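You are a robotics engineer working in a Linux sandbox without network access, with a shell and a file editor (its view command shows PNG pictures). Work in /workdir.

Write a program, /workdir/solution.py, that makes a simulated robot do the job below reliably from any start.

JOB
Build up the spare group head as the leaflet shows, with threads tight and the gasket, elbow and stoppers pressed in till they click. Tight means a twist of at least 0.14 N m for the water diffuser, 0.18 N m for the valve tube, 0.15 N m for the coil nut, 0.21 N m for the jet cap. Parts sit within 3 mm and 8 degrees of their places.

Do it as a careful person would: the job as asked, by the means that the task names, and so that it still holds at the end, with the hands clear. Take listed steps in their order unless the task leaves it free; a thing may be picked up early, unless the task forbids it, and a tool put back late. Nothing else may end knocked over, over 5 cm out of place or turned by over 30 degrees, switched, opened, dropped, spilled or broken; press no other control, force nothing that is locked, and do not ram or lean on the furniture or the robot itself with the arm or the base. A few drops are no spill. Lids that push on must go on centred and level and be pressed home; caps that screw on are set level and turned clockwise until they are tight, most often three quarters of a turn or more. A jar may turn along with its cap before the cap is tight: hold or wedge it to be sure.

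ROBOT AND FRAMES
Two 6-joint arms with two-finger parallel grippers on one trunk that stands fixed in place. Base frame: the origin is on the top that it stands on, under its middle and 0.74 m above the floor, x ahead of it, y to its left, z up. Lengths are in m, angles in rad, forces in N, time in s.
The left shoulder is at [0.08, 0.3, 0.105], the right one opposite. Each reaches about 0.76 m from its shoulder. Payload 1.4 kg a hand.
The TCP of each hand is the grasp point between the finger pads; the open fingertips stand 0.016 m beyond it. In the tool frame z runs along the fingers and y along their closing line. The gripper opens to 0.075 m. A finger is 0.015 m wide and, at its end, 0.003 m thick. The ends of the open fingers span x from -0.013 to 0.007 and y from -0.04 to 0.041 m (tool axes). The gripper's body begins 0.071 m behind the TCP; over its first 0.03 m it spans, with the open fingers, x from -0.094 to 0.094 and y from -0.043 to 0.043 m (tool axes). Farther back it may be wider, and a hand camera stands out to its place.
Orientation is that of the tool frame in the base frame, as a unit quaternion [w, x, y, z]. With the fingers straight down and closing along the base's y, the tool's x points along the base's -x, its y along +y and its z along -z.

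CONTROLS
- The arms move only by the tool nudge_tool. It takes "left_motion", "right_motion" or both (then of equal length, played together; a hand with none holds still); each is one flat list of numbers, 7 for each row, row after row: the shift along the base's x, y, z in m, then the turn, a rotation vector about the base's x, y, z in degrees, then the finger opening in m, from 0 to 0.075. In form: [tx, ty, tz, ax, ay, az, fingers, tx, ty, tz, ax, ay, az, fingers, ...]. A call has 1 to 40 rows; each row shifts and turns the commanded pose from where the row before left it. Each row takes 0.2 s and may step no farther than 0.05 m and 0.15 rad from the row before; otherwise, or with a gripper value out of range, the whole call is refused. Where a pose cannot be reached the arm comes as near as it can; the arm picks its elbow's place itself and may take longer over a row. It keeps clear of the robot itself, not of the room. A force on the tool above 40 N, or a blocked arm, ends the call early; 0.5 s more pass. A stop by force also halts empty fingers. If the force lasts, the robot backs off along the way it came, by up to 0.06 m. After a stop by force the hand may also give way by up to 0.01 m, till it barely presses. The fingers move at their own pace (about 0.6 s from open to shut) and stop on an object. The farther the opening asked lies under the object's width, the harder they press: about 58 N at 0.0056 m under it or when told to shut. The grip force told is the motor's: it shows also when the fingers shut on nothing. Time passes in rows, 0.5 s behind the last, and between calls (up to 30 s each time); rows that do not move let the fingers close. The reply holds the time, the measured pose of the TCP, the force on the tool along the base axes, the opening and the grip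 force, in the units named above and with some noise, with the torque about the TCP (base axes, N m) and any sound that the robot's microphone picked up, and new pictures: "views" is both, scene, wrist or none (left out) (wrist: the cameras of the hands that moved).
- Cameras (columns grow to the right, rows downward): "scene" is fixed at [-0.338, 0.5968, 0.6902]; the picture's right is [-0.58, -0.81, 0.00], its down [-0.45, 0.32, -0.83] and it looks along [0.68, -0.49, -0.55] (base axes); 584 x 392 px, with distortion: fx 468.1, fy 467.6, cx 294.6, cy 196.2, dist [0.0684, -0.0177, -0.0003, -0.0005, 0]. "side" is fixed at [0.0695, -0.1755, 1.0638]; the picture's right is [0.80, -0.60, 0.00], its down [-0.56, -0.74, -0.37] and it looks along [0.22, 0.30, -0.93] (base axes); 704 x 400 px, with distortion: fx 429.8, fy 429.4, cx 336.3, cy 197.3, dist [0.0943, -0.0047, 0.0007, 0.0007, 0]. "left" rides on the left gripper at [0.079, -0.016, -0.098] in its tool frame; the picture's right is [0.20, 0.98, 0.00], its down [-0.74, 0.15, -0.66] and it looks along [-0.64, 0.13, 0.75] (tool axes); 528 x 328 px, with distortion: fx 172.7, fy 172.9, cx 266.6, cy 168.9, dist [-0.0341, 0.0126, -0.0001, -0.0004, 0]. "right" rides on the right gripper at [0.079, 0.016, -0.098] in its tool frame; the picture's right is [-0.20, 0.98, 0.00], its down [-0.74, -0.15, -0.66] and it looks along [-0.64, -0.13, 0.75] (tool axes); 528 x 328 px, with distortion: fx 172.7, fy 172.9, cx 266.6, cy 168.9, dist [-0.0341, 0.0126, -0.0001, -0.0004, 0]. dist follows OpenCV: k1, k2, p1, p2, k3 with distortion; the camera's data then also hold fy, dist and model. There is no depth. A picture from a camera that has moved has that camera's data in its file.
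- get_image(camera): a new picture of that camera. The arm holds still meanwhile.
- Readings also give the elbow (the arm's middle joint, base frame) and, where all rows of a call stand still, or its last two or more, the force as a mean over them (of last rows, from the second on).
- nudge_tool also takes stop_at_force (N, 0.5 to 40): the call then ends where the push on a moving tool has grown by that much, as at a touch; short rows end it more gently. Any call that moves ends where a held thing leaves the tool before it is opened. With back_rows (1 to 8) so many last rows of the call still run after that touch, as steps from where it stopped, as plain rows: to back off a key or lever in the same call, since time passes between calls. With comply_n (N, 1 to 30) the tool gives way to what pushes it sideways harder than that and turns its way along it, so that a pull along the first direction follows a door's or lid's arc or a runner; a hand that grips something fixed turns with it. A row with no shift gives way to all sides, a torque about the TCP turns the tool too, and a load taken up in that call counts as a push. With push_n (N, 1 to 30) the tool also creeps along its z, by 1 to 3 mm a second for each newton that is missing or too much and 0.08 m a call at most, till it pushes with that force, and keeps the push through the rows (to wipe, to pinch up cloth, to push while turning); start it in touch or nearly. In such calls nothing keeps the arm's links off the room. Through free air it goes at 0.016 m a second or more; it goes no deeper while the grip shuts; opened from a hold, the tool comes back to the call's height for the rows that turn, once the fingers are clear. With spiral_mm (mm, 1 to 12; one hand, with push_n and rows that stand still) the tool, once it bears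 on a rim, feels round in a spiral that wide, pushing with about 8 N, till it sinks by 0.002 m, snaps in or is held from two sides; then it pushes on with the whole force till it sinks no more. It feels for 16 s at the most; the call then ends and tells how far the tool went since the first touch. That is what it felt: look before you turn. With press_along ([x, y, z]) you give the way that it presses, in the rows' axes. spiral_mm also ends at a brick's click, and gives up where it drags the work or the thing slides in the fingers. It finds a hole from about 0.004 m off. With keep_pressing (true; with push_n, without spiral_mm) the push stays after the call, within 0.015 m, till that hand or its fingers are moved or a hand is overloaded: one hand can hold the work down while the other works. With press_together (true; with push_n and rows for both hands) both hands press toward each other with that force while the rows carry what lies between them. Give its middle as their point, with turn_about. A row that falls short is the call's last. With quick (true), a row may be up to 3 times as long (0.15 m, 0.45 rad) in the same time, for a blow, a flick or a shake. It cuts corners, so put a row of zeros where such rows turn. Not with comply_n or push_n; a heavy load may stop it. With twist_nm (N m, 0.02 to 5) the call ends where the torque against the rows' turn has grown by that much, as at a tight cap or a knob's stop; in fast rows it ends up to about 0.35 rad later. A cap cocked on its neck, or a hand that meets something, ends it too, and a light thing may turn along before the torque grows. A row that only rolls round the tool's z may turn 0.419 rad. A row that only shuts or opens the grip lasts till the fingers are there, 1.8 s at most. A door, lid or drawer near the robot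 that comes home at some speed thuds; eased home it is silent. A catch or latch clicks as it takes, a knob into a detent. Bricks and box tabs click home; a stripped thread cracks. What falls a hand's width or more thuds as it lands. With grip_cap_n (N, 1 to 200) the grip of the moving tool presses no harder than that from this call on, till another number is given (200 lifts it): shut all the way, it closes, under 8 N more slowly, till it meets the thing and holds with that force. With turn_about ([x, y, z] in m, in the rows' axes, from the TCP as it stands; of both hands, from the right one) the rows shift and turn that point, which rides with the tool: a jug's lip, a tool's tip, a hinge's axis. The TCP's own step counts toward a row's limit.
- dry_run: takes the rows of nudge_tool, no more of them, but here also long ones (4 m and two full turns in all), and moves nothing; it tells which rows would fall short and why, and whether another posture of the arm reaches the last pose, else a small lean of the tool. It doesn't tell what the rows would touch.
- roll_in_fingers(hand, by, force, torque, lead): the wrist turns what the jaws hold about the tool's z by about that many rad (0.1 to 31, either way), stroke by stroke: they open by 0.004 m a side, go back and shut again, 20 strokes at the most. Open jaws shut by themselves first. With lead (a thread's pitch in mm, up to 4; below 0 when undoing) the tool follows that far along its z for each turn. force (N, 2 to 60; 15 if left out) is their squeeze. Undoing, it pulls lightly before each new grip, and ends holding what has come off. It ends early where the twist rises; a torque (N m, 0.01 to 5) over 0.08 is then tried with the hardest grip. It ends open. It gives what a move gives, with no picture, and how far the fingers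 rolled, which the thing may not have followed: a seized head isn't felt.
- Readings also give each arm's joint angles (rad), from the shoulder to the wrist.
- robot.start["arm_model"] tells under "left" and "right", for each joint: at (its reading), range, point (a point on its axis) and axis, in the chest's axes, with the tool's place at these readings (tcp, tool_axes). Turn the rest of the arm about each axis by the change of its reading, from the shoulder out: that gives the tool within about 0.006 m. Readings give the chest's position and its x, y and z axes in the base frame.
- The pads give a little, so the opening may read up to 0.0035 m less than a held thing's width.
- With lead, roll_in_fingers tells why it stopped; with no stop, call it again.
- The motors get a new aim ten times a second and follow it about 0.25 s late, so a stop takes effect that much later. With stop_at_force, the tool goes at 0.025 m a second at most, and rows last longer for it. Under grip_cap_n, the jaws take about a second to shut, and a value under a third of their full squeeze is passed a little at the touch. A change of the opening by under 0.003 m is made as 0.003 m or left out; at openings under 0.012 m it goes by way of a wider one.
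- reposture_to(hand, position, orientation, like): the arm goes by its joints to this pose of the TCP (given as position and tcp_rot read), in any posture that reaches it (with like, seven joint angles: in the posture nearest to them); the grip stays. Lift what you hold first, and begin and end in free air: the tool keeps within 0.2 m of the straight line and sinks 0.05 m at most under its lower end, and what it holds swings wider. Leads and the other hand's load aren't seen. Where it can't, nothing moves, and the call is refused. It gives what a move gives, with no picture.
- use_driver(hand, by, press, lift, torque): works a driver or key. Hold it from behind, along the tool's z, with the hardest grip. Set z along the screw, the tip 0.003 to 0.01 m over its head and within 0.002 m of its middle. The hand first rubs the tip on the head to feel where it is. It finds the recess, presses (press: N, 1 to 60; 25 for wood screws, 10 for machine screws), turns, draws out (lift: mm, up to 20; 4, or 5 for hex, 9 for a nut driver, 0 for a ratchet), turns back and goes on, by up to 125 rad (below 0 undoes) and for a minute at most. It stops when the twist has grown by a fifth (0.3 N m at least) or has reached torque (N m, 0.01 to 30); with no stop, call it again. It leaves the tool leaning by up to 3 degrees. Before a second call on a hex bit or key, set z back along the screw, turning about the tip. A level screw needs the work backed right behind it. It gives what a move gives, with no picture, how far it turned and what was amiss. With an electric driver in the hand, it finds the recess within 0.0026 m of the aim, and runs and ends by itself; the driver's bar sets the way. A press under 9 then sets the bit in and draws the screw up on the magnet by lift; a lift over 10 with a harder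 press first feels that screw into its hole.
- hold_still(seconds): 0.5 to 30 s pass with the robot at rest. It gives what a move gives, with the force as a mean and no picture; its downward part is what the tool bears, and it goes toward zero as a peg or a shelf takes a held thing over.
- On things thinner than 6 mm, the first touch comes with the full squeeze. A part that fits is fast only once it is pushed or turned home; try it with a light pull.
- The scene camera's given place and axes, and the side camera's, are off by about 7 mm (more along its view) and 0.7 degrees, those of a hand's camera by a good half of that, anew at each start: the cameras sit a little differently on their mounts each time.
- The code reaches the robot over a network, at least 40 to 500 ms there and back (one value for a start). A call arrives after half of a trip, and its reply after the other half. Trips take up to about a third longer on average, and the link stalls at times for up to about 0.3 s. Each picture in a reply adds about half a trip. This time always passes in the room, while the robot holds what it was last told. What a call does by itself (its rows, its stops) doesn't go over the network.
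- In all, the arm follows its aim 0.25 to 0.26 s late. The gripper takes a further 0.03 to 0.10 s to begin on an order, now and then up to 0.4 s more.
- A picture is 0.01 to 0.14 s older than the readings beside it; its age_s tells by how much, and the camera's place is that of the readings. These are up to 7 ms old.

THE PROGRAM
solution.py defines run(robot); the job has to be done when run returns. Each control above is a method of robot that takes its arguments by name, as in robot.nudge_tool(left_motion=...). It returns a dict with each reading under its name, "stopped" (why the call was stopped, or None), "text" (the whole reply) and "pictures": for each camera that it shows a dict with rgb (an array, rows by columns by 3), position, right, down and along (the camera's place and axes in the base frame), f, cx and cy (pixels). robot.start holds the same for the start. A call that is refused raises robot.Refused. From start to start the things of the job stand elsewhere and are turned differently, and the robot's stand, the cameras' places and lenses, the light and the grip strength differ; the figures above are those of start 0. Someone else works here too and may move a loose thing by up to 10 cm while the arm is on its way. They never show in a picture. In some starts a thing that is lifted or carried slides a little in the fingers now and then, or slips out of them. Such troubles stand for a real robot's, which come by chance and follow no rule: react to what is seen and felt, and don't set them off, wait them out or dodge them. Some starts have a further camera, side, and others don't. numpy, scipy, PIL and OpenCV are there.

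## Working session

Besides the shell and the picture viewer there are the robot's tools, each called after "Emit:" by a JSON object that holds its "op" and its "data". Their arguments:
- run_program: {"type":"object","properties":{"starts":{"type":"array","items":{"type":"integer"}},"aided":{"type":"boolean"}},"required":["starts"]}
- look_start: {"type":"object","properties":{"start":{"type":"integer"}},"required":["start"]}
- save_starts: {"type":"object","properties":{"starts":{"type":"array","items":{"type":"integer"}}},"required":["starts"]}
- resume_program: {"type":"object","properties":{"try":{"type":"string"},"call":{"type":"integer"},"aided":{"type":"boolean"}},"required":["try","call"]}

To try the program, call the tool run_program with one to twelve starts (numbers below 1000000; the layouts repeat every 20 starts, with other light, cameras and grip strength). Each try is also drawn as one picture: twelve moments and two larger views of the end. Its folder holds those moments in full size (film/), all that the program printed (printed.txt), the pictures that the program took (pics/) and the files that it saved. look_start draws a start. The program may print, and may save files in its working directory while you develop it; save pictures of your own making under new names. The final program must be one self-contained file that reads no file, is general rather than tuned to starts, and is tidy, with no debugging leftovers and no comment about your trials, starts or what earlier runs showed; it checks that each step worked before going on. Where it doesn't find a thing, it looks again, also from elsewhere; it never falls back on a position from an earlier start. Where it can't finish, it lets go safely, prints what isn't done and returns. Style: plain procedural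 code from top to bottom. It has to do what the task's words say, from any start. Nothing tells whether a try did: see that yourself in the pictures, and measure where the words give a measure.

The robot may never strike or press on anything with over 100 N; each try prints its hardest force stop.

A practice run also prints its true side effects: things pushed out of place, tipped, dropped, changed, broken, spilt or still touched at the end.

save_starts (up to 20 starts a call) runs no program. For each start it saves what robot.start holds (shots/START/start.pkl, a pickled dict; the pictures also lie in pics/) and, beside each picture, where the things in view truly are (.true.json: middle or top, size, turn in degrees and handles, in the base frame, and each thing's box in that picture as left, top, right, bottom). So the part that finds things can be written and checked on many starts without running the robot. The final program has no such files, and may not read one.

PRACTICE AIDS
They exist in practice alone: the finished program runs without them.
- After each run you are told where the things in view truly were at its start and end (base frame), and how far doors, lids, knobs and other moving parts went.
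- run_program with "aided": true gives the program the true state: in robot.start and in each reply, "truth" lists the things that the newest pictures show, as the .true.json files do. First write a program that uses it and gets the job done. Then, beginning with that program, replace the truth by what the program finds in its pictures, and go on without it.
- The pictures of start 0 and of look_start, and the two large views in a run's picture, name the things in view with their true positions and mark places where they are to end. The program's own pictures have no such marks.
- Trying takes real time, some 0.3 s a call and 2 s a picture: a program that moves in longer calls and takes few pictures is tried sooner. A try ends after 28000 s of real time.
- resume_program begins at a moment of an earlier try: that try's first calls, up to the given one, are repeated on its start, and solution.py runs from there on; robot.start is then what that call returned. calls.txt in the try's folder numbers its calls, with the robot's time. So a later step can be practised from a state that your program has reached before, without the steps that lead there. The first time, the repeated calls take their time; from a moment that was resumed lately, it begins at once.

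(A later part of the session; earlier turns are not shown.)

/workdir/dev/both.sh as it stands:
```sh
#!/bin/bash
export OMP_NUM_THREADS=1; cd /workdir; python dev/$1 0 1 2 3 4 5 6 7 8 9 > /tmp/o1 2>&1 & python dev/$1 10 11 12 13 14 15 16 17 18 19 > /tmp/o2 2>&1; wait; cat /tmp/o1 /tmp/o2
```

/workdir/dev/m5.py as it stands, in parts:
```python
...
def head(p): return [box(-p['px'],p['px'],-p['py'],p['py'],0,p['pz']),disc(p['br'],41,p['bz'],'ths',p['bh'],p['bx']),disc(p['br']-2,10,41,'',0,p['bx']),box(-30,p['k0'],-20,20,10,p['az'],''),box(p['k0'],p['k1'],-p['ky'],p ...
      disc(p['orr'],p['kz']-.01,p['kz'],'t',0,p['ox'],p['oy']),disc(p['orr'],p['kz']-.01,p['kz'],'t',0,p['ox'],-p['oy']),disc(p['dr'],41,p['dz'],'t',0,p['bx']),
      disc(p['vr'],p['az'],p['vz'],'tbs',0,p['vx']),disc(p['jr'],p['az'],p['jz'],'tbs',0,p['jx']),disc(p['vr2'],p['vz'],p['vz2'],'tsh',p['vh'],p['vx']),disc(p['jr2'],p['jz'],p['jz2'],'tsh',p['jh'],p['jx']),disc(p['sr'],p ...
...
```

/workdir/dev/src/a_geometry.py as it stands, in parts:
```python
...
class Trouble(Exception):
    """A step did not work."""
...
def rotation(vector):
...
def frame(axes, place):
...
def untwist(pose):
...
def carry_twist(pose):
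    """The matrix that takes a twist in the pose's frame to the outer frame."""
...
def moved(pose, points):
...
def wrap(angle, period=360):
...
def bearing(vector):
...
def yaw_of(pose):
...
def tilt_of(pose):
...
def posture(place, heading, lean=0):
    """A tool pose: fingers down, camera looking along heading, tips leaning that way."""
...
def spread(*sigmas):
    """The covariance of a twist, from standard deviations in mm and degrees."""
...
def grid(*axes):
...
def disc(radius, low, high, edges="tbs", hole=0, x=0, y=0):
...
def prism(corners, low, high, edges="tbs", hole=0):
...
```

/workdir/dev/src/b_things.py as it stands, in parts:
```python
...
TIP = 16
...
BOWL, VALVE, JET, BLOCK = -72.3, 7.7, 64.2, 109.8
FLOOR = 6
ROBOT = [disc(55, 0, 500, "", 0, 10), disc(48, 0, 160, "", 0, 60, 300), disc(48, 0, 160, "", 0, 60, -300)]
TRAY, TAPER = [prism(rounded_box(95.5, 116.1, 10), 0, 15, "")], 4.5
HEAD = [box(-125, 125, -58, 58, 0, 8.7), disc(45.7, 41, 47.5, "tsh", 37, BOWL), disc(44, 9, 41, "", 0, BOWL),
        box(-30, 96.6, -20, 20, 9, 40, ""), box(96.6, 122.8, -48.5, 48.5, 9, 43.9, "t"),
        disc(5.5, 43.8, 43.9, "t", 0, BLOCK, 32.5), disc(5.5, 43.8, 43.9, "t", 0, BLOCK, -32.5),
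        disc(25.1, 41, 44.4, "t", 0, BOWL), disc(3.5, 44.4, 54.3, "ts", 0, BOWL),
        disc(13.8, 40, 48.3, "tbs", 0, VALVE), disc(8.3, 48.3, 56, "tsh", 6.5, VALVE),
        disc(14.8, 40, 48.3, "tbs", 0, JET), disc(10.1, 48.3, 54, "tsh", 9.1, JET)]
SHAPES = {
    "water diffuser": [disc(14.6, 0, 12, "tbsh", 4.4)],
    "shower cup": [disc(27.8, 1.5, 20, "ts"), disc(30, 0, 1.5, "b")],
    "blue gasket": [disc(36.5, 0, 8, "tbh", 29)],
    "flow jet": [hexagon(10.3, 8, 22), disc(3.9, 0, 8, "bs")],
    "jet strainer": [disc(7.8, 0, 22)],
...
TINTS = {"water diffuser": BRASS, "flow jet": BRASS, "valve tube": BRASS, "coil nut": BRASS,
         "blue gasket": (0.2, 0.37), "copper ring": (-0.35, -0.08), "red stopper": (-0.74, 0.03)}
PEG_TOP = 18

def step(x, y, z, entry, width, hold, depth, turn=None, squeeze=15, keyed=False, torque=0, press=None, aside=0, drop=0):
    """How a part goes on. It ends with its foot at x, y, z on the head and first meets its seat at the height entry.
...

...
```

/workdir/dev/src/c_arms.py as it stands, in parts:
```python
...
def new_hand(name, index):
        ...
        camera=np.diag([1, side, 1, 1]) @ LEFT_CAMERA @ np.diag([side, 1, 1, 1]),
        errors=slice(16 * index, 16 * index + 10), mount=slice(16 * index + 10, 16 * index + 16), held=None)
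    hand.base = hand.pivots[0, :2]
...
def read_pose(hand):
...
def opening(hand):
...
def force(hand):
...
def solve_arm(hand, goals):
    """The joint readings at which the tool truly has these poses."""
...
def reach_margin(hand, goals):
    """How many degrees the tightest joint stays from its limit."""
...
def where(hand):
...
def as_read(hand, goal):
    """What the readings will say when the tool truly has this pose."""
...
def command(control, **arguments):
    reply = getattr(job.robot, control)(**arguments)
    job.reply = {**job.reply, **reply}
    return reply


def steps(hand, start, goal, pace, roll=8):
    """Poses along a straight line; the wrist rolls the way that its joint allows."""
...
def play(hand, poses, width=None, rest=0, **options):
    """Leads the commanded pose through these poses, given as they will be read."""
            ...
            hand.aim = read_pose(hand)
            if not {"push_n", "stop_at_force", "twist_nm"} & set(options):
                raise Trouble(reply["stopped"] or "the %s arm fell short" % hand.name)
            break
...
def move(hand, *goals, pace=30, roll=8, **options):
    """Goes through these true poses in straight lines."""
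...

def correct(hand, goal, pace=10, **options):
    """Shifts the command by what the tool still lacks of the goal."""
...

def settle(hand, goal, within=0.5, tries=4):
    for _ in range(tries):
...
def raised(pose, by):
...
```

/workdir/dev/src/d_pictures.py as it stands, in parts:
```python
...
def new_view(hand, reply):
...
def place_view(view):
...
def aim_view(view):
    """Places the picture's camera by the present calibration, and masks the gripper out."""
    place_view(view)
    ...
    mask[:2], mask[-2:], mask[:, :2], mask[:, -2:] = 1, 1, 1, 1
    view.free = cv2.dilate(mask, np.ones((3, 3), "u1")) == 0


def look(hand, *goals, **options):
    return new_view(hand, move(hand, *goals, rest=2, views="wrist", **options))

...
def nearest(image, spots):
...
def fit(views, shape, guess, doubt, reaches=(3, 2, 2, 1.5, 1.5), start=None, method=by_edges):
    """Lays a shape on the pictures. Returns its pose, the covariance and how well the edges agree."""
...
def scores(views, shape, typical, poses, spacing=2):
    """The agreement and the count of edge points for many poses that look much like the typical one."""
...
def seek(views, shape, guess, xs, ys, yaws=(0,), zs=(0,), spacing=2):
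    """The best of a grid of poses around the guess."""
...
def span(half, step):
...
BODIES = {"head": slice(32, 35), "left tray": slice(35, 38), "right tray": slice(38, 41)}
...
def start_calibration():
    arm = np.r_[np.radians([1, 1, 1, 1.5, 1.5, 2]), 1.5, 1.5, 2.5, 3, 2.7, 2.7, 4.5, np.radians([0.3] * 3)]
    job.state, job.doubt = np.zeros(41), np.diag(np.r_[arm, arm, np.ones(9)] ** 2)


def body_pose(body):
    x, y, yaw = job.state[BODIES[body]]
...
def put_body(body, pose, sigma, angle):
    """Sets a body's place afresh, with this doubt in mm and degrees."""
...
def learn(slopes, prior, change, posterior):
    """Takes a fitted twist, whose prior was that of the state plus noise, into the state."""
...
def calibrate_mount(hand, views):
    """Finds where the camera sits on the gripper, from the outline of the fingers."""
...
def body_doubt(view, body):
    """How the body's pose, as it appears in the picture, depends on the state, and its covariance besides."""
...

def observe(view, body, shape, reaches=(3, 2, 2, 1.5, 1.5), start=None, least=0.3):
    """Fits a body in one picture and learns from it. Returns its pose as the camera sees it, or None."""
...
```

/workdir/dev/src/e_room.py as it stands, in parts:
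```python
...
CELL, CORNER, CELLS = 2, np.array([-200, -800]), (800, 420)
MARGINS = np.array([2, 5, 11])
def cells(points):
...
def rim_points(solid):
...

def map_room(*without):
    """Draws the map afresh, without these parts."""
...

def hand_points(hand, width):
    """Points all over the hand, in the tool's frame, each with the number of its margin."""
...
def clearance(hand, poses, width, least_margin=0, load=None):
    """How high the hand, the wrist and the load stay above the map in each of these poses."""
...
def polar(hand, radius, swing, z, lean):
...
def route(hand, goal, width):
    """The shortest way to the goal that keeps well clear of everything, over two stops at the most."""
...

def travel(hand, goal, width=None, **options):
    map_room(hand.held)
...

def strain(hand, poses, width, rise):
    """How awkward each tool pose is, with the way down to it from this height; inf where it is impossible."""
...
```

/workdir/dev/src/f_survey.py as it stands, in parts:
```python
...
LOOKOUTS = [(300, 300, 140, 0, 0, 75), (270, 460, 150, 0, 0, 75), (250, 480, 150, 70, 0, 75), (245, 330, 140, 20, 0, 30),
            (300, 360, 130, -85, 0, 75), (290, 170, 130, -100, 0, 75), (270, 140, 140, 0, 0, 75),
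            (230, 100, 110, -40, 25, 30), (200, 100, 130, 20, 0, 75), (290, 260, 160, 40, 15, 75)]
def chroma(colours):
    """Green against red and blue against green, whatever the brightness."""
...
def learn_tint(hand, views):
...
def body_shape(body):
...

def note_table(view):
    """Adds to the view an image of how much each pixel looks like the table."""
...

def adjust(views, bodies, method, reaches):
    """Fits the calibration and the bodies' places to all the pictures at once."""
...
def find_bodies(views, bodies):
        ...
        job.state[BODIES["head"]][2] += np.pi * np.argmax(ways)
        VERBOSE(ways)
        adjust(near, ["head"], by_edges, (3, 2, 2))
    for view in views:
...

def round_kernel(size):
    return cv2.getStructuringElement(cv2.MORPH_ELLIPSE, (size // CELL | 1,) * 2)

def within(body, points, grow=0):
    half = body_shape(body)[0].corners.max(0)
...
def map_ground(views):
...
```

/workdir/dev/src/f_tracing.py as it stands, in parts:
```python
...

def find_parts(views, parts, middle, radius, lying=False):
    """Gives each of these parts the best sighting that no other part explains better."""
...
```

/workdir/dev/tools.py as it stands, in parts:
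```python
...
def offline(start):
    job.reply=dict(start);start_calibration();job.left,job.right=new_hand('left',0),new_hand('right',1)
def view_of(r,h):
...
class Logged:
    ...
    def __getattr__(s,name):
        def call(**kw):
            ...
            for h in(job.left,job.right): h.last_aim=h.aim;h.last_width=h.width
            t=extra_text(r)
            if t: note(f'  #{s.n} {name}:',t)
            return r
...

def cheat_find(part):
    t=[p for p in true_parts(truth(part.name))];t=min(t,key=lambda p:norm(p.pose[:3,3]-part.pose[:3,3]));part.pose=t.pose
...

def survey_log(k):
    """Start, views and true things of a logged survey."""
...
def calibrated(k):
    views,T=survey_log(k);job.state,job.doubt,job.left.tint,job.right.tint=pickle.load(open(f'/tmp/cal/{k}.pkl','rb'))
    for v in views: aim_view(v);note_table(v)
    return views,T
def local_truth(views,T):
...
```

```bash
cd /workdir; python - <<'EOF'
p='dev/src/b_things.py';s=open(p).read()
s=s[:s.index('def step(')]
s=s.replace('''"red stopper": (-0.74, 0.03)}''','''"red stopper": (-0.74, 0.03), "jet cap": (-0.17, 0)}''')
s=s.rstrip()+'''
THREAD = 3.75


def step(name, x, y, z, entry, slack, width, hold, depth, turn=0, squeeze=40, keyed=False, torque=0, press=None,
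         aside=0, drop=0):
    """A step of the leaflet. The part ends with its foot at x, y, z on the head. It first meets the head at the
    height entry, and may be let go slack above the height to which the fingers bring it, which is drop above the end.
    The fingers take it where it is width wide, hold above its foot, aside from its axis and depth behind their tips,
    at any heading or at multiples of turn. A click fit is pressed with the fingertips press apart."""
    return SimpleNamespace(name=name, seat=at(x, y, z), entry=entry, slack=slack, width=width, hold=hold, depth=depth,
                           turn=turn, squeeze=squeeze, keyed=keyed, torque=torque, press=press, aside=aside,
                           drop=THREAD if torque else drop)


LEAFLET = [
    step("water diffuser", BOWL, 0, 44.4, 54.5, 2.5, 29.2, 7, 5.5, torque=0.14),
    step("shower cup", BOWL, 0, 40, 56.5, 2.5, 56, 13, 7, squeeze=9),
    step("blue gasket", BOWL, 0, 41, 60, 2.5, 7.5, 6.5, 2.5, squeeze=9, press=62, aside=32.8, drop=15.5),
    step("flow jet", JET, 0, 40, 54, 3.5, 10.3, 18.5, 4, turn=60),
    step("jet strainer", JET, 0, 48, 62, 3, 15.6, 17, 5, squeeze=25),
    step("copper ring", JET, 0, 48.3, 70, 3, 29.8, 1, 3.5, squeeze=25),
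    step("jet cap", JET, 0, 50.3, 70, 2.5, 29, 13, 9, turn=60, torque=0.21),
    step("valve seal", VALVE, 0, 48.3, 56, 2.2, 28.2, 1.5, 3.5),
    step("valve plunger", VALVE, 0, 48, 56, 3.5, 10.8, 23, 6),
    step("valve tube", VALVE, 0, 51, 76, 2.5, 25, 6, 4.5, turn=60, torque=0.18),
    step("solenoid coil", VALVE, 0, 61, 120, 5, 35, 29, 8, turn=90, keyed=True),
    step("coil washer", VALVE, 0, 97, 120, 5, 23.8, 1, 3.5, drop=3),
    step("coil nut", VALVE, 0, 99, 120, 2.5, 24.2, 6, 4.5, torque=0.15),
    step("drain elbow", VALVE, 0, 109, 120, 5, 14, 14.5, 5, turn=180, keyed=True, press=0),
    step("red stopper", BLOCK, 32.5, 37, 44, 4, 16.8, 15, 6, press=0),
    step("red stopper", BLOCK, -32.5, 37, 44, 4, 16.8, 15, 6, press=0)]
BY_SIZE = [["blue gasket", "shower cup", "solenoid coil"],
           ["valve seal", "water diffuser", "coil washer", "coil nut", "copper ring", "red stopper", "valve tube"],
           ["jet cap", "jet strainer", "drain elbow"], ["valve plunger", "flow jet"]]
'''
open(p,'w').write(s)

p='dev/src/c_arms.py';s=open(p).read()
s=s.replace('''    job.reply = {**job.reply, **reply}
    return reply
''','''    job.reply = {**job.reply, **reply}
    job.clicks += "snap" in reply["text"] or "click" in reply["text"]
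    return reply
''')
s=s.replace("held=None)","held=None,\n        tint=None)")
s=s.replace('''            if not {"push_n", "stop_at_force", "twist_nm"} & set(options):
''','''            if "left the tool" in reply["text"] or not {"push_n", "stop_at_force", "twist_nm"} & set(options):
''')
open(p,'w').write(s)

p='dev/src/d_pictures.py';s=open(p).read()
s=s.replace('''    view.free = cv2.dilate(mask, np.ones((3, 3), "u1")) == 0
''','''    view.free = cv2.dilate(mask, np.ones((3, 3), "u1")) == 0
    if view.hand.tint is not None:
        tint = chroma(cv2.GaussianBlur(view.image, (0, 0), 0.7)) - view.hand.tint
        view.table = (150 * np.clip(1.2 - norm(tint, axis=2) / 0.17, 0, 1)).astype("f4")
''')
s=s.replace('''    """Places the picture's camera by the present calibration, and masks the gripper out."""''','''    """Places the picture's camera by the present calibration, and finds the gripper and the table in it."""''')
s=s.replace('''    job.state, job.doubt = np.zeros(41), np.diag(np.r_[arm, arm, np.ones(9)] ** 2)
''','''    job.state, job.doubt = np.zeros(41), np.diag(np.r_[arm, arm, np.ones(9)] ** 2)
    drift = arm * np.r_[[0.03] * 10, np.zeros(6)]
    job.drift = np.diag(np.r_[drift, drift, [0.1, 0.1, 0.0005] * 3] ** 2)
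''')
s=s[:s.index('def observe(')]+'''def observe(view, body):
    """Fits a body in one picture and learns from it. Returns the shift from where things near it are believed to be
    to where this camera sees them, or None if the body is not there."""
    job.doubt = job.doubt + job.drift
    place_view(view)
    slopes, noise = body_doubt(view, body)
    prior = slopes @ job.doubt @ slopes.T + 2 * noise
    found = fit([view], body_shape(body), body_pose(body), prior, (8, 5, 3, 2), method=by_colour)
    if body == "head":
        fits = [fit([view], built(), body_pose(body), prior, start=start) for start in (body_pose(body), found.pose)]
        found = max(fits, key=lambda one: one.total)
    change = untwist(inv(body_pose(body)) @ found.pose)
    OBSERVED(view, body, found, change, change @ inv(prior) @ change)  #dev
    if found.match < 0.2 or change @ inv(prior) @ change > 100:
        return None
    seen = inv(view.camera) @ found.pose
    learn(slopes, prior, change, found.doubt)
    place_view(view)
    return view.camera @ seen @ inv(body_pose(body))
'''
open(p,'w').write(s)

p='dev/src/e_room.py';s=open(p).read()
a=s.index('def map_room(');b=s.index('def hand_points')
s=s[:a]+'''def built():
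    """The head's shape with the parts that are on it."""
    return HEAD + job.added


def loose(*without):
    """The shapes and poses of the parts that lie about."""
    return [(SHAPES[part.name], part.pose) for part in job.parts
            if part.pose is not None and not any(part is other for other in without)]


def partner(hand):
    return job.hands[hand is job.hands[0]]


def map_room(hand, *without, least=0):
    """Draws the map afresh for this hand, without these parts."""
    heights = np.zeros(CELLS, "f4")
    for body in ("left tray", "right tray"):
        rim = np.round(cells(moved(body_pose(body), rim_points(TRAY[0])[::2]) * 0.98 + body_pose(body)[:3, 3] * 0.02))
        cv2.fillConvexPoly(heights, rim.astype("i4"), FLOOR)
        cv2.polylines(heights, [rim.astype("i4")], True, TRAY[0].high, 2)
    things = [(built(), body_pose("head")), (ROBOT, at()), (PARKED, at(*parking(partner(hand))[:2, 3]))]
    solids = [moved(pose, rim_points(solid)) for shape, pose in things + loose(*without) for solid in shape]
    for points in sorted(solids, key=lambda points: points[:, 2].max()):
        cv2.fillConvexPoly(heights, cv2.convexHull(np.round(cells(points)).astype("i4")), points[:, 2].max())
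    heights = np.maximum(np.maximum(heights, least), job.ground)
    job.heights = np.array([cv2.dilate(heights, round_kernel(2 * margin)) + margin - 2 for margin in MARGINS])


def round_kernel(size):
    return cv2.getStructuringElement(cv2.MORPH_ELLIPSE, (int(size) // CELL | 1,) * 2)


'''+s[b:]
a=s.index('def travel(');b=s.index('def strain')
s=s[:a]+'''def parking(hand):
    return polar(hand, 240, 45 * hand.side, 170, 10)


def travel(hand, goal, width=None, **options):
    """Takes the hand to the goal by a clear way, after parking the other one."""
    other = partner(hand)
    if norm(where(other)[:3, 3] - parking(other)[:3, 3]) > 30:
        travel(other, parking(other))
    map_room(hand, hand.held, least=26)
    hand.aim = read_pose(hand)
    widest = opening(hand) if width is None else max(width, opening(hand))
    stops = route(hand, goal, widest)
    return move(hand, *[stop for stop in stops[:-1] for _ in range(2)], goal, width=width, **options)


'''+s[b:]
open(p,'w').write(s)
p='dev/src/b_things.py';s=open(p).read()
s=s.replace('TRAY, TAPER =','PARKED = [disc(95, 0, 400, "")]\nTRAY, TAPER =')
open(p,'w').write(s)

p='dev/src/f_survey.py';s=open(p).read()
a=s.index('def note_table(');b=s.index('def adjust');s=s[:a]+s[b:]
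a=s.index('def round_kernel(');b=s.index('def within');s=s[:a]+s[b:]
s=s.replace("        VERBOSE(ways)\n","")
open(p,'w').write(s)
p='dev/src/f_tracing.py';s=open(p).read()
s=s[:s.index('def find_parts')]+'''def find_parts(views, parts, middle, radius):
    """Gives each of these parts the best sighting that no other part explains better."""
    choices = []
    for part in parts:
        places = free_places(part, middle, radius)
        found = sightings(views, part, places)
        if height_of(part.name) > girth_of(part.name) * 1.3 and not (found and found[0].merit > 0.5):
            found += sightings(views, part, places, lying=True)
        choices += [(one, part) for one in found]
    for found, part in sorted(choices, key=lambda choice: -choice[0].merit):
        if part.pose is None and found.merit > 0.36 and vacant(part, found.pose[None, :3, 3])[0]:
            part.pose = found.pose
            FOUND(part, found)  #dev


def survey():
    """Looks the table over with both hands, calibrates them, and finds the head, the trays and the parts."""
    views, first = [], job.reply
    for hand in job.hands:
        own = [new_view(hand, first)] if hand is job.hands[0] else []
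        for x, y, z, heading, lean, width in LOOKOUTS:
            own.append(look(hand, posture([x, hand.side * y, z], hand.side * heading, lean), width=width, pace=45))
        move(hand, parking(hand), pace=45)
        calibrate_mount(hand, own[-10:-5])
        for view in own:
            aim_view(view)
        learn_tint(hand, own)
        views += own
    for view in views:
        aim_view(view)
    find_bodies(views, BODIES)
    map_ground(views)
    for view in views:
        steady(view)
    for names in BY_SIZE:
        find_parts(views, [part for part in job.parts if part.name in names], [280, 0], 700)


def look_around(places):
    """Pictures of these places from three sides, each by the hand that is nearer to it."""
    views = []
    for place, turn in itertools.product(places, (-70, 0, 70)):
        hand = min(job.hands, key=lambda hand: norm(place[:2] - hand.base))
        radial, radius = bearing(place[:2] - hand.base), norm(place[:2] - hand.base)
        choices = grid(np.arange(200, 520, 30), [-20, 0, 20], [100, 125, 150, 180], [0, 15, 30])
        poses = np.array([at(*polar(hand, out, radial + swing, z, 0)[:3, 3]) @ posture([0, 0, 0], radial + turn, lean)
                          for out, swing, z, lean in choices])
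        ahead = np.array([moved(inv(pose @ hand.camera), [*place[:2], 10]) for pose in poses])
        cost = norm(ahead, axis=1) + 4 * np.degrees(np.arccos(ahead @ [0, -0.3, 0.954] / norm(ahead, axis=1)))
        map_room(hand, least=50)
        cost += np.where((reach_margin(hand, poses) > 3) & (clearance(hand, poses, 75, 2) > 0), 0, np.inf)
        if np.isfinite(cost.min()):
            views.append(new_view(hand, travel(hand, poses[cost.argmin()], 75, rest=2, views="wrist")))
    return views


def look_for(part, last):
    """Searches for a part ever more widely, beginning where it was last known to be."""
    part.pose, views = None, []
    ring = [last + [x, y, 0] for x, y in ((0, 120), (0, -120), (-100, 0))]
    everywhere = grid([270], [-480, -330, -170, 0, 170, 330, 480], [0])
    for places, radius in (([last], 120), (ring, 240), (everywhere, 1000)):
        fresh = look_around(places)
        for view in fresh:
            steady(view)
            view.blockers = [(built(), body_pose("head"))]
        views = views[:3] + fresh
        find_parts(views, [part], last, radius)
        if part.pose is not None:
            return
    raise Trouble("the %s is nowhere to be seen" % part.name)


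def sight_head(view):
    """Returns the head's pose as this picture shows it."""
    shift = observe(view, "head")
    if shift is None:
        believed = body_pose("head")
        put_body("head", seek([view], built(), believed, span(18, 2), span(18, 2), span(9, 1.5), spacing=6), 2, 1)
        shift = observe(view, "head")
        if shift is None:
            put_body("head", believed, 2, 1)
            job.head_lost = True
            raise Trouble("the head is not where it was")
    return shift @ body_pose("head")
'''
s=s.replace('''    views, first = [], job.reply
    for hand in job.hands:
        own = [new_view(hand, first)] if hand is job.hands[0] else []
''','''    views = [new_view(hand, job.reply) for hand in job.hands]
    for hand, first in zip(job.hands, views[:]):
        own = []
''').replace("calibrate_mount(hand, own[-10:-5])","calibrate_mount(hand, own[:5])").replace("for hand, first in zip(job.hands, views[:]):","for hand in job.hands:")
open(p,'w').write(s)
EOF
cat > dev/src/g_handling.py <<'EOF'


# ---------------------------------------------------------------- planning a carry

def lies(part):
    return tilt_of(part.pose) > 45


def grips(part, lean, lift):
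    """The tool's poses, in the part's frame, in which it may hold the part."""
    how, headings = part.how, np.arange(0, 360, 10)
    if lies(part):
        headings = bearing(part.pose[2, :2]) + np.array([0, 180])
    elif how.turn == 180:
        headings = np.add.outer([90, 270], span(30, 15)).ravel()
    elif how.turn:
        headings = np.arange(0, 360, how.turn) + 90
    return np.array([posture([0, 0, how.hold], heading, lean) @ at(0, aside, how.depth - TIP - lift)
                     for heading in headings for aside in {how.aside, -how.aside}])


def pick_costs(hand, part, pose):
    """For each lean of the tool, the grips with which the hand can take the part at this pose, and their costs."""
    choices = []
    for lean in (45, 50, 55, 60, 65, 70, -45, -50, -55, -60) if lies(part) else (0, 5, 10, 15, 20, 25, 30, 35, 40, -10, -20):
        for lift in (0, 1.5, 3):
            holds = grips(part, lean, lift)
            cost = strain(hand, pose @ holds, min(75, part.how.width + 9), 30) + abs(lean) / 4 + 2 * lift
            usable = np.flatnonzero(np.isfinite(cost)) if part.how.keyed else np.argsort(cost)[:1]
            choices += [(cost[index], holds[index]) for index in usable if np.isfinite(cost[index])]
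            if np.isfinite(cost.min()):
                break
    return sorted(choices, key=lambda choice: choice[0])


def plan_carry(hand, part, pose, targets, rise):
    """The least awkward way for the hand to take the part from the pose to one of the targets, coming down on it
    from this height."""
    best = SimpleNamespace(cost=np.inf)
    for pick, hold in pick_costs(hand, part, pose):
        if pick < best.cost:
            cost = pick + strain(hand, at(z=4) @ targets @ hold, part.how.width + 5, rise)
            if cost.min() < best.cost:
                best = SimpleNamespace(cost=cost.min(), hand=hand, hold=hold, target=targets[cost.argmin()])
    return best


def seats(part):
    """The poses in which the fingers may leave the part on the head."""
    how = part.how
    return np.array([body_pose("head") @ how.seat @ at(z=how.drop, yaw=yaw) for yaw in range(0, 1 if how.keyed else 360, 10)])


def approach_of(how):
    """From how high above the place where it is let go a part is brought down on the head."""
    return how.entry - how.seat[2, 3] - how.drop + 3


def plan_fitting(part, pose):
    plans = []
    for hand in job.hands:
        map_room(hand, part)
        plans.append(plan_carry(hand, part, pose, seats(part), approach_of(part.how) + 8))
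    return min(plans, key=lambda plan: plan.cost)


def resting_places(part):
    """Poses on the bare table, well clear of everything, in which the part may be put down as it rests now."""
    map_room(job.hands[0], part)
    places = grid(np.arange(150, 420, 20), np.arange(-300, 301, 20), [0])
    room = cv2.distanceTransform(((job.heights[0] == 0) & job.bare).astype("u1"), cv2.DIST_L2, 3) * CELL
    places = places[nearest(room, cells(places)) > girth_of(part.name) + 18]
    places = places[np.argsort(norm(places - moved(body_pose("head"), part.how.seat[:3, 3]), axis=1))]
    middle = middle_of(part)
    level = at(-middle[0], -middle[1], -support(middle)) @ part.pose
    return [[at(*place, yaw) @ level for yaw in range(0, 360, 30)] for place in places[::3]]


def plan_relay(part):
    """A carry to a place on the table from which the part can then be fitted."""
    for poses in resting_places(part)[:25]:
        usable = [pose for pose in poses[:12 if lies(part) or part.how.keyed else 1]
                  if plan_fitting(part, pose).cost < np.inf]
        for hand in job.hands if usable else []:
            map_room(hand, part)
            plan = plan_carry(hand, part, part.pose, np.array(usable if lies(part) or part.how.keyed else poses), 30)
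            if plan.cost < np.inf:
                return plan
    raise Trouble("neither arm can bring the %s to the head" % part.name)


# ---------------------------------------------------------------- picking up and putting down

def sight_part(view, part, sigma):
    """Fits a resting part in a close picture, at the height at which that picture shows the tray or the head."""
    body = max(BODIES, key=lambda body: in_sight(view, body))
    view.blockers = loose(part)
    shift = observe(view, body) if in_sight(view, body) > 0.1 else None
    guess = part.pose
    if shift is not None:
        guess = at(*moved(shift, guess[:3, 3]) - guess[:3, 3]) @ guess
    return guess, polish([view], part.name, guess, sigma)


def upright(pose, like):
    """The pose's place with the tilt of the other one, turned as little as will match the pose."""
    return at(*pose[:3, 3], np.degrees(untwist(pose @ inv(like))[5])) @ frame(like[:3, :3], 0)


def pick_up(hand, part, hold):
    """Takes the part. Returns False without touching it if it lies otherwise than the grip was planned for."""
    how = part.how
    travel(hand, raised(part.pose @ hold, 32), min(75, how.width + 12))
    settle(hand, raised(part.pose @ hold, 32), 2)
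    view = look(hand)
    guess, found = sight_part(view, part, 4)
    DEBUG(view, part, found, "pick")  #dev
    if found.match < 0.15:
        last, part.pose = middle_of(part), None
        raise Trouble("the %s is not where it was" % part.name)
    turn = abs(wrap(np.degrees(untwist(found.pose @ inv(guess))[5])))
    part.pose = upright(found.pose, guess)
    if turn > 15:
        return False
    goal = part.pose @ hold
    settle(hand, raised(goal, 12), 0.7)
    correct(hand, goal, 5)
    settle(hand, goal, 0.7)
    play(hand, [], 0, rest=6, grip_cap_n=how.squeeze)
    note("  gripped", job.robot.n, opening(hand), job.reply[hand.name + "_grasp_force"])  #dev
    if not how.width - 5 < opening(hand) < how.width * 1.16 + 2:
        raise Trouble("the fingers missed the %s" % part.name)
    view = look(hand)
    guess = view.tool @ at(0, (inv(hold) - inv(view.tool) @ part.pose)[1, 3], 0) @ inv(view.tool) @ part.pose
    held = carry_twist(inv(guess) @ frame(view.tool[:3, :3], guess[:3, 3]))
    found = fit([view], SHAPES[part.name], guess, held @ spread(0.8, 0.2, 0.3, 0.2, 0.5, 4 * bool(how.turn) + 0.01) @ held.T)
    DEBUG(view, part, found, "low")  #dev
    hand.held, part.grip, part.pose = part, inv(view.tool) @ found.pose, None
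    move(hand, raised(where(hand), 32), pace=10)
    see_load(hand, look(hand))
    return True


def see_load(hand, view):
    """Checks that the part is still in the fingers, and follows it if it has slid in them."""
    part = hand.held
    shape, pose = SHAPES[part.name], view.tool @ part.grip
    if opening(hand) < part.how.width - 5:
        raise Trouble("the %s has slipped out" % part.name)
    tries = [at(z=-slide) @ pose for slide in np.arange(-4, 12, 0.5)]
    total, count = scores([view], shape, pose, tries)
    merits = total / (count + 10)
    DEBUG(view, part, SimpleNamespace(pose=pose, match=merits[8], count=count[8]), "held %.1f:%.2f" % (merits.argmax() / 2 - 4, merits.max()))  #dev
    if abs(merits.argmax() - 8) > 3 and merits.max() > max(0.25, merits[8] + 0.12):
        part.grip = inv(view.tool) @ tries[merits.argmax()]


def lag(hand):
    return read_pose(hand)[:3, 3] - hand.aim[:3, 3]


def lower(hand, goal, stage=4):
    """Goes down to the goal by stages, until the tool is there or is held up."""
    free, start = lag(hand), hand.aim[:2, 3] - as_read(hand, goal)[:2, 3]
    for _ in range(40):
        gap = where(hand)[2, 3] - goal[2, 3]
        if gap < 0.7 or lag(hand)[2] - free[2] > 6:
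            break
        aim = corrected(hand, raised(goal, max(gap - stage, 0)))
        level = as_read(hand, raised(goal, max(gap - stage, 0)))[:2, 3]
        aim[:2, 3] = level + start + np.clip(aim[:2, 3] - level - start, -3.5, 3.5)
        play(hand, steps(hand, hand.aim, aim, 2.5))
        note("  low", job.robot.n, (where(hand)[:3, 3] - goal[:3, 3]).round(1), "lag %.1f" % (lag(hand) - free)[2], force(hand), true_local(hand.held.name))  #dev
    return max(0, lag(hand)[2] - free[2])


def release(hand, strained=0):
    """Takes the strain off, opens the fingers and goes up."""
    part = hand.held
    if strained > 3:
        play(hand, steps(hand, hand.aim, raised(hand.aim, strained - 2), 3))
    part.pose, hand.held = where(hand) @ part.grip, None
    play(hand, [], min(75, opening(hand) + 8), rest=3)
    note("  open", job.robot.n, true_local(part.name))  #dev


def put_down(hand, pose):
    part = hand.held
    travel(hand, raised(pose, 32) @ inv(part.grip))
    see_load(hand, look(hand))
    correct(hand, raised(pose, 8) @ inv(part.grip))
    settle(hand, raised(pose, 8) @ inv(part.grip))
    release(hand, lower(hand, raised(pose, -3) @ inv(part.grip), 2.5))
    part.pose = at(*part.pose[:2, 3] - pose[:2, 3]) @ pose
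    move(hand, raised(where(hand), 35), pace=10)


# ---------------------------------------------------------------- fitting

def line_up(hand, seat):
    """Brings the held part over its seat, which is given in the head's frame. Returns the tool's goal on the seat."""
    part, rise = hand.held, approach_of(hand.held.how)
    travel(hand, raised(body_pose("head") @ seat, rise + 14) @ inv(part.grip))
    for height in (rise + 14, rise):
        settle(hand, raised(body_pose("head") @ seat, height) @ inv(part.grip), 1, 2)
        view = look(hand)
        see_load(hand, view)
        view.blockers = [(SHAPES[part.name], view.tool @ part.grip)] + loose()
        goal = sight_head(view) @ seat @ inv(part.grip)
    settle(hand, raised(goal, rise), 0.4)
    note("  over", job.robot.n, true_local(part.name))  #dev
    return goal


def insert(hand, seat):
    """Lowers the held part on its seat, feeling for the way in wherever it is held up, and lets it go."""
    how = hand.held.how
    goal = line_up(hand, seat)
    beyond = 0 if how.press else 3
    for _ in range(4):
        strained = lower(hand, raised(goal, -beyond), 4 if approach_of(how) < 30 else 6)
        if where(hand)[2, 3] - goal[2, 3] < how.slack:
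            return release(hand, strained)
        before = where(hand)[2, 3]
        play(hand, [], rest=2, push_n=20 if how.name == "valve seal" else 9, spiral_mm=3, press_along=[0, 0, -1])
        note("  felt", job.robot.n, (where(hand)[:3, 3] - goal[:3, 3]).round(1), force(hand), true_local(how.name))  #dev
        if before - where(hand)[2, 3] < 1.5:
            break
        goal[:2, 3] = where(hand)[:2, 3]
        if where(hand)[2, 3] - goal[2, 3] < how.slack:
            return release(hand, 8)
    raise Trouble("the %s does not go on" % how.name)


def inspect(hand, part):
    """Looks from above at a part that was left on the head. Returns how far above its final place it sits."""
    view = look(hand, raised(where(hand), 30), pace=10)
    shape, seat = SHAPES[part.name], part.how.seat
    yaw = yaw_of(inv(body_pose("head")) @ part.pose)
    view.blockers = [(shape, body_pose("head") @ seat)] + loose(part)
    seat = sight_head(view) @ seat @ at(yaw=yaw)
    view.blockers = [(built(), seat @ inv(part.how.seat @ at(yaw=yaw)))]
    rises, shifts = np.arange(-1, part.how.entry - seat[2, 3] + 3), grid([-1, 0, 1], [-1, 0, 1])
    merits = []
    for rise in rises:
        total, count = scores([view], shape, raised(seat, rise), [at(*shift, rise) @ seat for shift in shifts])
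        merits.append((total / (count + 10) - 0.03 * norm(shifts, axis=1)).max())
    best = np.argmax(merits)
    DEBUG(view, part, SimpleNamespace(pose=raised(seat, rises[best]), match=merits[best], count=0), "insp %d" % rises[best])  #dev
    note("  inspect", np.round(merits[:14], 2), true_local(part.name))  #dev
    return rises[best]


def sweep(hand, part, width):
    """How far the hand can turn a part on the head clockwise in one stroke, and the pose to begin in."""
    best, how = (0, None), part.how
    map_room(hand, part)
    for lean in (0, 10, 20):
        poses = np.array([at(*part.pose[:3, 3]) @ posture([0, 0, how.hold], -heading, lean) @ at(z=how.depth - TIP)
                          for heading in range(0, 360, 5)])
        roll = np.degrees(solve_arm(hand, poses)[:, 5])
        free = np.isfinite(strain(hand, at(z=3) @ poses, width, 0)) & (np.abs(roll) < 110)
        for first in np.flatnonzero(free):
            stroke = 5 * (np.roll(free, -first).argmin() - 1)
            best = max(best, (stroke - 3 * lean, poses[first], stroke), key=lambda choice: choice[0])
        if best[0] >= 60:
            break
    return best


def turning(hand, place, angles):
    """The commanded poses that turn the tool clockwise about an upright axis."""
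    pivot = moved(read_pose(hand) @ inv(where(hand)), place) - lag(hand)
    axis = (read_pose(hand) @ inv(where(hand)))[:3, 2]
    return [at(*pivot) @ frame(rotation(-np.radians(angle) * axis), 0) @ at(*-pivot) @ hand.aim for angle in angles]


def tighten(hand, place, torque):
    """Turns on in small steps as long as the part resists. Tells whether it reached the torque."""
    felt = [0]
    for count in range(14):
        felt.append(play(hand, turning(hand, place, [2.5]), rest=1)[hand.name + "_wrist_torque"][2])
        if min(felt[-2:]) > torque or count > 3 and max(felt[-2:]) < 0.2:
            break
    note("  tighten", np.round(felt, 2), true_local(job.current.name))  #dev
    return min(felt[-2:]) > torque


def screw(part):
    """Turns a part that sits on its thread clockwise, stroke by stroke, until it is tight. Returns the hand."""
    how, width, turned = part.how, part.how.width + 12, 0
    seat = body_pose("head") @ how.seat
    part.pose = raised(seat, THREAD)
    hand = max(job.hands, key=lambda hand: sweep(hand, part, width)[0] - norm(where(hand)[:3, 3] - seat[:3, 3]) / 10)
    if sweep(hand, part, width)[0] < 20:
        raise Trouble("no room to turn the %s" % part.name)
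    above = raised(sweep(hand, part, width)[1], 25)
    view = new_view(hand, travel(hand, above, width, rest=2, views="wrist"))
    view.blockers = [(SHAPES[part.name], part.pose)] + loose(part)
    seat = sight_head(view) @ how.seat
    settle(hand, raised(sweep(hand, part, width)[1], 12), 1)
    while turned < 1700:
        part.pose = raised(seat, THREAD * max(0, 1 - turned / 1080))
        _, start, stroke = sweep(hand, part, width)
        move(hand, start, width=width, pace=40, roll=22)
        settle(hand, start, 1)
        play(hand, [], 0, rest=5, grip_cap_n=200)
        if not how.width - 4 < opening(hand) < how.width * 1.16 + 2:
            raise Trouble("the fingers missed the %s" % part.name)
        first, fast = yaw_of(where(hand)), np.clip(880 - turned, 0, stroke) // 20 * 20
        angles = np.r_[np.arange(20, fast + 1, 20), np.arange(fast + 8, stroke + 1, 8)]
        reply = play(hand, [raised(pose, -1.5) for pose in turning(hand, part.pose[:3, 3], angles)], twist_nm=0.2)
        note("  stroke", job.robot.n, hand.name, round(turned), stroke, (where(hand)[:3, 3] - start[:3, 3]).round(1), opening(hand), job.reply[hand.name + "_wrist_torque"], true_local(part.name))  #dev
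        tight = reply["stopped"] and tighten(hand, part.pose[:3, 3], how.torque + 0.22)
        turned += max(20, (first - yaw_of(where(hand)) + 60) % 360 - 60)
        play(hand, [], width, rest=2)
        if tight:
            note("  tight after", round(turned))  #dev
            return hand
    raise Trouble("the %s did not come tight" % part.name)


def press(part):
    """Pushes a part that lies on its seat home with the fingertips. Returns the hand."""
    how, choices = part.how, []
    top = body_pose("head") @ how.seat @ at(z=height_of(part.name))
    for hand in job.hands:
        map_room(hand, part)
        for lean in (0, 10, 20):
            poses = np.array([top @ posture([0, 0, 0], heading, lean) @ at(z=-TIP) for heading in range(0, 360, 10)])
            cost = strain(hand, at(z=12) @ poses, how.press, 20) + lean / 2 + norm(where(hand)[:3, 3] - top[:3, 3]) / 100
            choices.append((cost.min(), hand, poses[cost.argmin()]))
    cost, hand, goal = min(choices, key=lambda choice: choice[0])
    if cost == np.inf:
        raise Trouble("no room to press the %s" % part.name)
    view = new_view(hand, travel(hand, raised(goal, 30), max(how.press, 40), rest=2, views="wrist"))
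    goal = inv(body_pose("head")) @ goal
    view.blockers = [(SHAPES[part.name], part.pose)] + loose(part)
    goal = sight_head(view) @ goal
    play(hand, [], how.press, rest=3)
    settle(hand, raised(goal, 14))
    clicks = job.clicks
    for _ in range(25):
        play(hand, [raised(hand.aim, -2.5), raised(hand.aim, -5)])
        note("  press", job.robot.n, (where(hand)[:3, 3] - goal[:3, 3]).round(1), force(hand), true_local(part.name))  #dev
        if job.clicks > clicks or force(hand)[2] > 33:
            break
    hand.aim = read_pose(hand)
    if job.clicks == clicks:
        raise Trouble("the %s did not click" % part.name)
    return hand
EOF
cat > dev/src/h_job.py <<'EOF'


# ---------------------------------------------------------------- the job

def fetch(part):
    """Finds the part and takes it with a hand that can fit it, by way of the table if need be."""
    for _ in range(6):
        if part.pose is None:
            look_for(part, part.last)
        part.last = middle_of(part)
        plan = plan_fitting(part, part.pose)
        direct = plan.cost < np.inf
        if not direct:
            plan = plan_relay(part)
        note(" plan", job.robot.n, plan.hand.name, "cost %.1f lean %.0f" % (plan.cost, 180 - tilt_of(plan.hold)), "direct" if direct else plan.target[:3, 3])  #dev
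        if pick_up(plan.hand, part, plan.hold):
            if direct:
                return plan.hand, inv(body_pose("head")) @ plan.target
            put_down(plan.hand, plan.target)
    raise Trouble("the %s could not be fetched" % part.name)


def add_to_head(part):
    """Makes a fitted part a piece of the head's shape."""
    how = part.how
    for solid in SHAPES[part.name]:
        low, high = solid.low + how.seat[2, 3], solid.high + how.seat[2, 3]
        if solid.corners is not None and how.keyed:
            job.added.append(prism(solid.corners + how.seat[:2, 3], low, high, "", solid.hole))
        else:
            edges = solid.edges.replace("b", "") if solid.corners is None else ""
            job.added.append(disc(solid.radius, low, high, edges, solid.hole, *how.seat[:2, 3]))
    job.parts = [other for other in job.parts if other is not part]


def recover(part):
    """Gets the hands clear after a step that went wrong."""
    for hand in job.hands:
        hand.aim = read_pose(hand)
        if hand.held is not None and opening(hand) < part.how.width - 5:
            part.last, hand.held = where(hand)[:3, 3], None
        if norm(where(hand)[:3, 3] - parking(hand)[:3, 3]) > 30:
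            if hand.held is None:
                play(hand, [], min(75, max(opening(hand), part.how.width) + 8), rest=3)
            move(hand, raised(where(hand), 25), pace=10)


def fit_part(part):
    """One step of the leaflet."""
    how, hand, seat, clicks = part.how, None, None, job.clicks
    for _ in range(4):
        try:
            if not part.placed:
                if hand is None or hand.held is None:
                    hand, seat = fetch(part)
                clicks = job.clicks
                insert(hand, seat)
                part.placed = True
            if how.torque:
                hand = screw(part)
            elif how.press is not None and job.clicks == clicks:
                move(hand, raised(where(hand), 25), pace=10)
                hand = press(part)
            inspect(hand, part)
            return add_to_head(part)
        except Trouble as trouble:
            note("TROUBLE", job.robot.n, trouble, true_local(part.name))  #dev
            recover(part)
    raise Trouble("the %s is not fitted" % part.name)


def start_job(robot):
    job.robot, job.reply, job.clicks, job.added, job.head_lost = robot, dict(robot.start), 0, [], False
    start_calibration()
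    job.hands = [new_hand("left", 0), new_hand("right", 1)]
    job.parts = [SimpleNamespace(name=how.name, how=how, pose=None, placed=False, last=np.array([280, 0, 0]))
                 for how in LEAFLET]
EOF
python - <<'EOF'
p='/workdir/dev/src/c_arms.py';s=open(p).read()
a=s.index('def correct(');b=s.index('def settle')
s=s[:a]+'''def corrected(hand, goal):
    """The command, shifted by what the tool still lacks of the goal."""
    now, goal = read_pose(hand), as_read(hand, goal)
    return frame(goal[:3, :3] @ now[:3, :3].T @ hand.aim[:3, :3], hand.aim[:3, 3] + goal[:3, 3] - now[:3, 3])


def correct(hand, goal, pace=10):
    play(hand, steps(hand, hand.aim, corrected(hand, goal), pace))


'''+s[b:]
open(p,'w').write(s)
p='/workdir/dev/tools.py';s=open(p).read()
s=s.replace("job.reply=dict(start);start_calibration();job.left,job.right=new_hand('left',0),new_hand('right',1)","start_job(SimpleNamespace(start=start));del job.robot;job.left,job.right=job.hands")
s=s.replace("    for v in views: aim_view(v);note_table(v)\n","    for v in views: aim_view(v)\n")
a=s.index('def cheat_find');b=s.index('def survey_log');s=s[:a]+s[b:]
s=s.replace("""            t=extra_text(r)
""","""            t=extra_text(r);job.truths=(getattr(job,'truths',[])+[r['truth']])[-1:] if r.get('truth') else getattr(job,'truths',[])
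""")
s+='''
def FOUND(part,found):
    if hasattr(job,'robot'): note('  found',part.name,middle_of(part).round(),'tilt %.0f merit %.2f'%(tilt_of(part.pose),found.merit))
def OBSERVED(view,body,found,change,chi):
    note('   obs',body,'m%.2f n%d'%(found.match,found.count),np.r_[change[:3],np.degrees(change[3:])].round(1),'chi %.0f'%chi)
def begin(robot):
    job.robot=None;L=Logged.__new__(Logged);start_job(robot);job.left,job.right=job.hands;job.robot=Logged(robot)
def steps_of(ks):
    todo=[p for k in ks for p in job.parts if p.how.name==LEAFLET[k].name and p.how.seat[1,3]==LEAFLET[k].seat[1,3]]
    import time,traceback
    for p in todo:
        note('STEP',p.name,job.robot.n,'clock',job.reply['clock'],time.strftime('%H:%M:%S'));job.current=p
        try: fit_part(p);note('DONE',p.name,true_local(p.name))
        except Exception: note('FAILED',traceback.format_exc()[-900:]);break
        finally: flush(8)
'''
open(p,'w').write(s)
EOF
cat > dev/t27.py <<'EOF'
import sys; sys.path.insert(0,'/workdir/dev')
import tools
from tools import *
import time
for k in map(int,sys.argv[1:]):
    views,T=calibrated(k);map_ground(views);F=pickle.load(open(f'/tmp/cal/f{k}.pkl','rb'));TP=local_truth(views,T);used=set();out=[];t0=time.process_time()
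    for p in job.parts:
        i=[i for i,o in enumerate(F) if o[0]==p.name and i not in used][0];used.add(i);p.pose=F[i][6] if F[i][1] else [q for q in TP if q.name==p.name][0].pose
    for p in list(job.parts):
        pl=plan_fitting(p,p.pose);s=p.name.split()[1][:4]+':'
        if pl.cost<np.inf: s+='%s%.0f/%.0f'%(pl.hand.name[0],pl.cost,180-tilt_of(pl.hold))
        else:
            try: pl=plan_relay(p);s+='RELAY%s%s'%(pl.hand.name[0],pl.target[:2,3].round())
            except Trouble: s+='NONE'
        if p.how.torque:
            p.pose=body_pose('head')@p.how.seat;s+='(%d)'%max(sweep(h,p,p.how.width+12)[0] for h in job.hands)
        out.append(s);add_to_head(p)
    print(k,'t%.0f'%(time.process_time()-t0),*out,flush=True)
EOF
time dev/both.sh t27.py
```

```text
0 t6 diff:l0/0(230) cup:l0/0 gask:l0/0 jet:r0/0 stra:r0/0 ring:r0/0 cap:r3/10(230) seal:l0/0 plun:l0/0 tube:l0/0(230) coil:l3/10 wash:l2/5 nut:l3/10(230) elbo:l6/15 stop:r0/0 stop:r0/0
1 t6 diff:l0/0(230) cup:l0/0 gask:l0/0 jet:r0/0 stra:r0/0 ring:r1/0 cap:r0/0(230) seal:l0/0 plun:l0/0 tube:l1/0(230) coil:l7/15 wash:r1/5 nut:r1/5(230) elbo:r2/5 stop:r0/0 stop:r0/0
2 t10 diff:l0/0(230) cup:l1/0 gask:l0/0 jet:r4/15 stra:r4/15 ring:r4/15 cap:r6/15(230) seal:l0/0 plun:l0/0 tube:l0/0(230) coil:l11/10 wash:l4/15 nut:r7/15(230) elbo:RELAYl[390.  20.] stop:l5/20 stop:l4/15
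3 t6 diff:l0/0(230) cup:l0/0 gask:l0/0 jet:r0/0 stra:r0/0 ring:r0/0 cap:r0/0(100) seal:l0/0 plun:l0/0 tube:l0/0(230) coil:l4/10 wash:r2/5 nut:r3/5(230) elbo:l9/20 stop:r0/0 stop:r0/0
4 t6 diff:l0/0(230) cup:l0/0 gask:l0/0 jet:r7/15 stra:r4/15 ring:r4/15 cap:r4/15(225) seal:l0/0 plun:l0/0 tube:l0/0(230) coil:l11/10 wash:l3/10 nut:l4/5(230) elbo:r8/20 stop:l5/20 stop:r6/20
5 t6 diff:l0/0(70) cup:l0/0 gask:l0/0 jet:r0/0 stra:r0/0 ring:r1/0 cap:r0/0(225) seal:l0/0 plun:l0/0 tube:l0/0(230) coil:l13/10 wash:r1/5 nut:r1/5(230) elbo:r4/10 stop:r1/5 stop:r0/0
6 t6 diff:l0/0(85) cup:l0/0 gask:l0/0 jet:r4/5 stra:r1/5 ring:r2/5 cap:r1/5(230) seal:l0/0 plun:l0/0 tube:l0/0(230) coil:l9/5 wash:r3/10 nut:r3/10(230) elbo:r4/10 stop:r3/10 stop:r2/0
7 t5 diff:l0/0(230) cup:l0/0 gask:l0/0 jet:r0/0 stra:r0/0 ring:r0/0 cap:r1/0(230) seal:l0/0 plun:l1/0 tube:l0/0(230) coil:l5/15 wash:r3/10 nut:r6/10(230) elbo:r5/15 stop:r0/0 stop:r0/0
8 t6 diff:l0/0(235) cup:l0/0 gask:l0/0 jet:l5/20 stra:r5/20 ring:l5/20 cap:l4/15(110) seal:l0/0 plun:l0/0 tube:l0/0(230) coil:l4/10 wash:l1/5 nut:l1/5(230) elbo:l3/10 stop:l13/25 stop:r3/10
9 t6 diff:l0/0(235) cup:l0/0 gask:l0/0 jet:l6/20 stra:l5/20 ring:l5/20 cap:l3/10(230) seal:l0/0 plun:l0/0 tube:l0/0(235) coil:l9/10 wash:l1/5 nut:l1/5(235) elbo:l8/5 stop:l5/20 stop:r5/20
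10 t6 diff:l0/0(235) cup:l0/0 gask:l0/0 jet:r3/10 stra:r3/10 ring:r3/10 cap:r3/0(230) seal:l0/0 plun:l0/0 tube:l0/0(230) coil:l9/0 wash:r3/10 nut:r3/10(230) elbo:r7/15 stop:l4/15 stop:r3/10
11 t6 diff:l0/0(245) cup:l0/0 gask:l0/0 jet:r5/15 stra:r6/20 ring:r4/15 cap:r7/20(235) seal:l0/0 plun:l0/0 tube:l0/0(235) coil:l6/10 wash:l3/10 nut:l3/10(235) elbo:r8/20 stop:l4/15 stop:r4/15
12 t6 diff:l0/0(240) cup:l0/0 gask:l0/0 jet:r3/10 stra:l3/10 ring:r3/10 cap:r3/10(230) seal:l0/0 plun:l0/0 tube:l0/0(230) coil:l4/5 wash:l0/0 nut:l0/0(230) elbo:l2/5 stop:l4/15 stop:r1/0
13 t6 diff:l0/0(230) cup:l0/0 gask:l0/0 jet:r0/0 stra:r1/0 ring:r0/0 cap:r2/0(100) seal:l0/0 plun:l0/0 tube:l0/0(230) coil:l3/10 wash:r3/10 nut:r3/10(230) elbo:l8/20 stop:r0/0 stop:r0/0
14 t6 diff:l0/0(230) cup:l0/0 gask:l0/0 jet:r0/0 stra:r1/0 ring:r1/0 cap:r2/0(230) seal:l0/0 plun:l0/0 tube:l0/0(230) coil:l3/10 wash:l4/15 nut:r6/10(230) elbo:l8/20 stop:r0/0 stop:r3/5
15 t6 diff:l0/0(230) cup:l0/0 gask:l0/0 jet:r3/10 stra:r3/10 ring:r3/10 cap:r3/10(230) seal:l0/0 plun:l0/0 tube:l0/0(230) coil:l13/10 wash:r3/10 nut:r3/10(230) elbo:r7/15 stop:r6/20 stop:r4/15
16 t111 diff:l0/0(230) cup:l1/0 gask:l0/0 jet:NONE stra:r1/5 ring:r1/5 cap:r1/5(235) seal:l0/0 plun:l0/0 tube:l0/0(230) coil:l6/10 wash:r3/10 nut:r6/10(230) elbo:l16/20 stop:r0/0 stop:r3/10
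17 t5 diff:l0/0(80) cup:l0/0 gask:l0/0 jet:r0/0 stra:r0/0 ring:r1/0 cap:r1/0(230) seal:l0/0 plun:l1/0 tube:l1/0(230) coil:l12/25 wash:r1/5 nut:r1/5(225) elbo:r2/5 stop:r1/0 stop:r0/0
18 t5 diff:l0/0(225) cup:l0/0 gask:l0/0 jet:r0/0 stra:r0/0 ring:r0/0 cap:r0/0(235) seal:l0/0 plun:l0/0 tube:l0/0(230) coil:l3/10 wash:r1/5 nut:r2/5(230) elbo:l7/20 stop:r0/0 stop:r0/0
19 t6 diff:l0/0(230) cup:l0/0 gask:l0/0 jet:r22/65 stra:r2/0 ring:r1/5 cap:r2/0(240) seal:l0/0 plun:l0/0 tube:l0/0(235) coil:l4/5 wash:l1/5 nut:l3/10(235) elbo:l9/15 stop:r0/0 stop:l5/15
real	2m58.979s
user	4m15.265s
sys	0m0.798s
```

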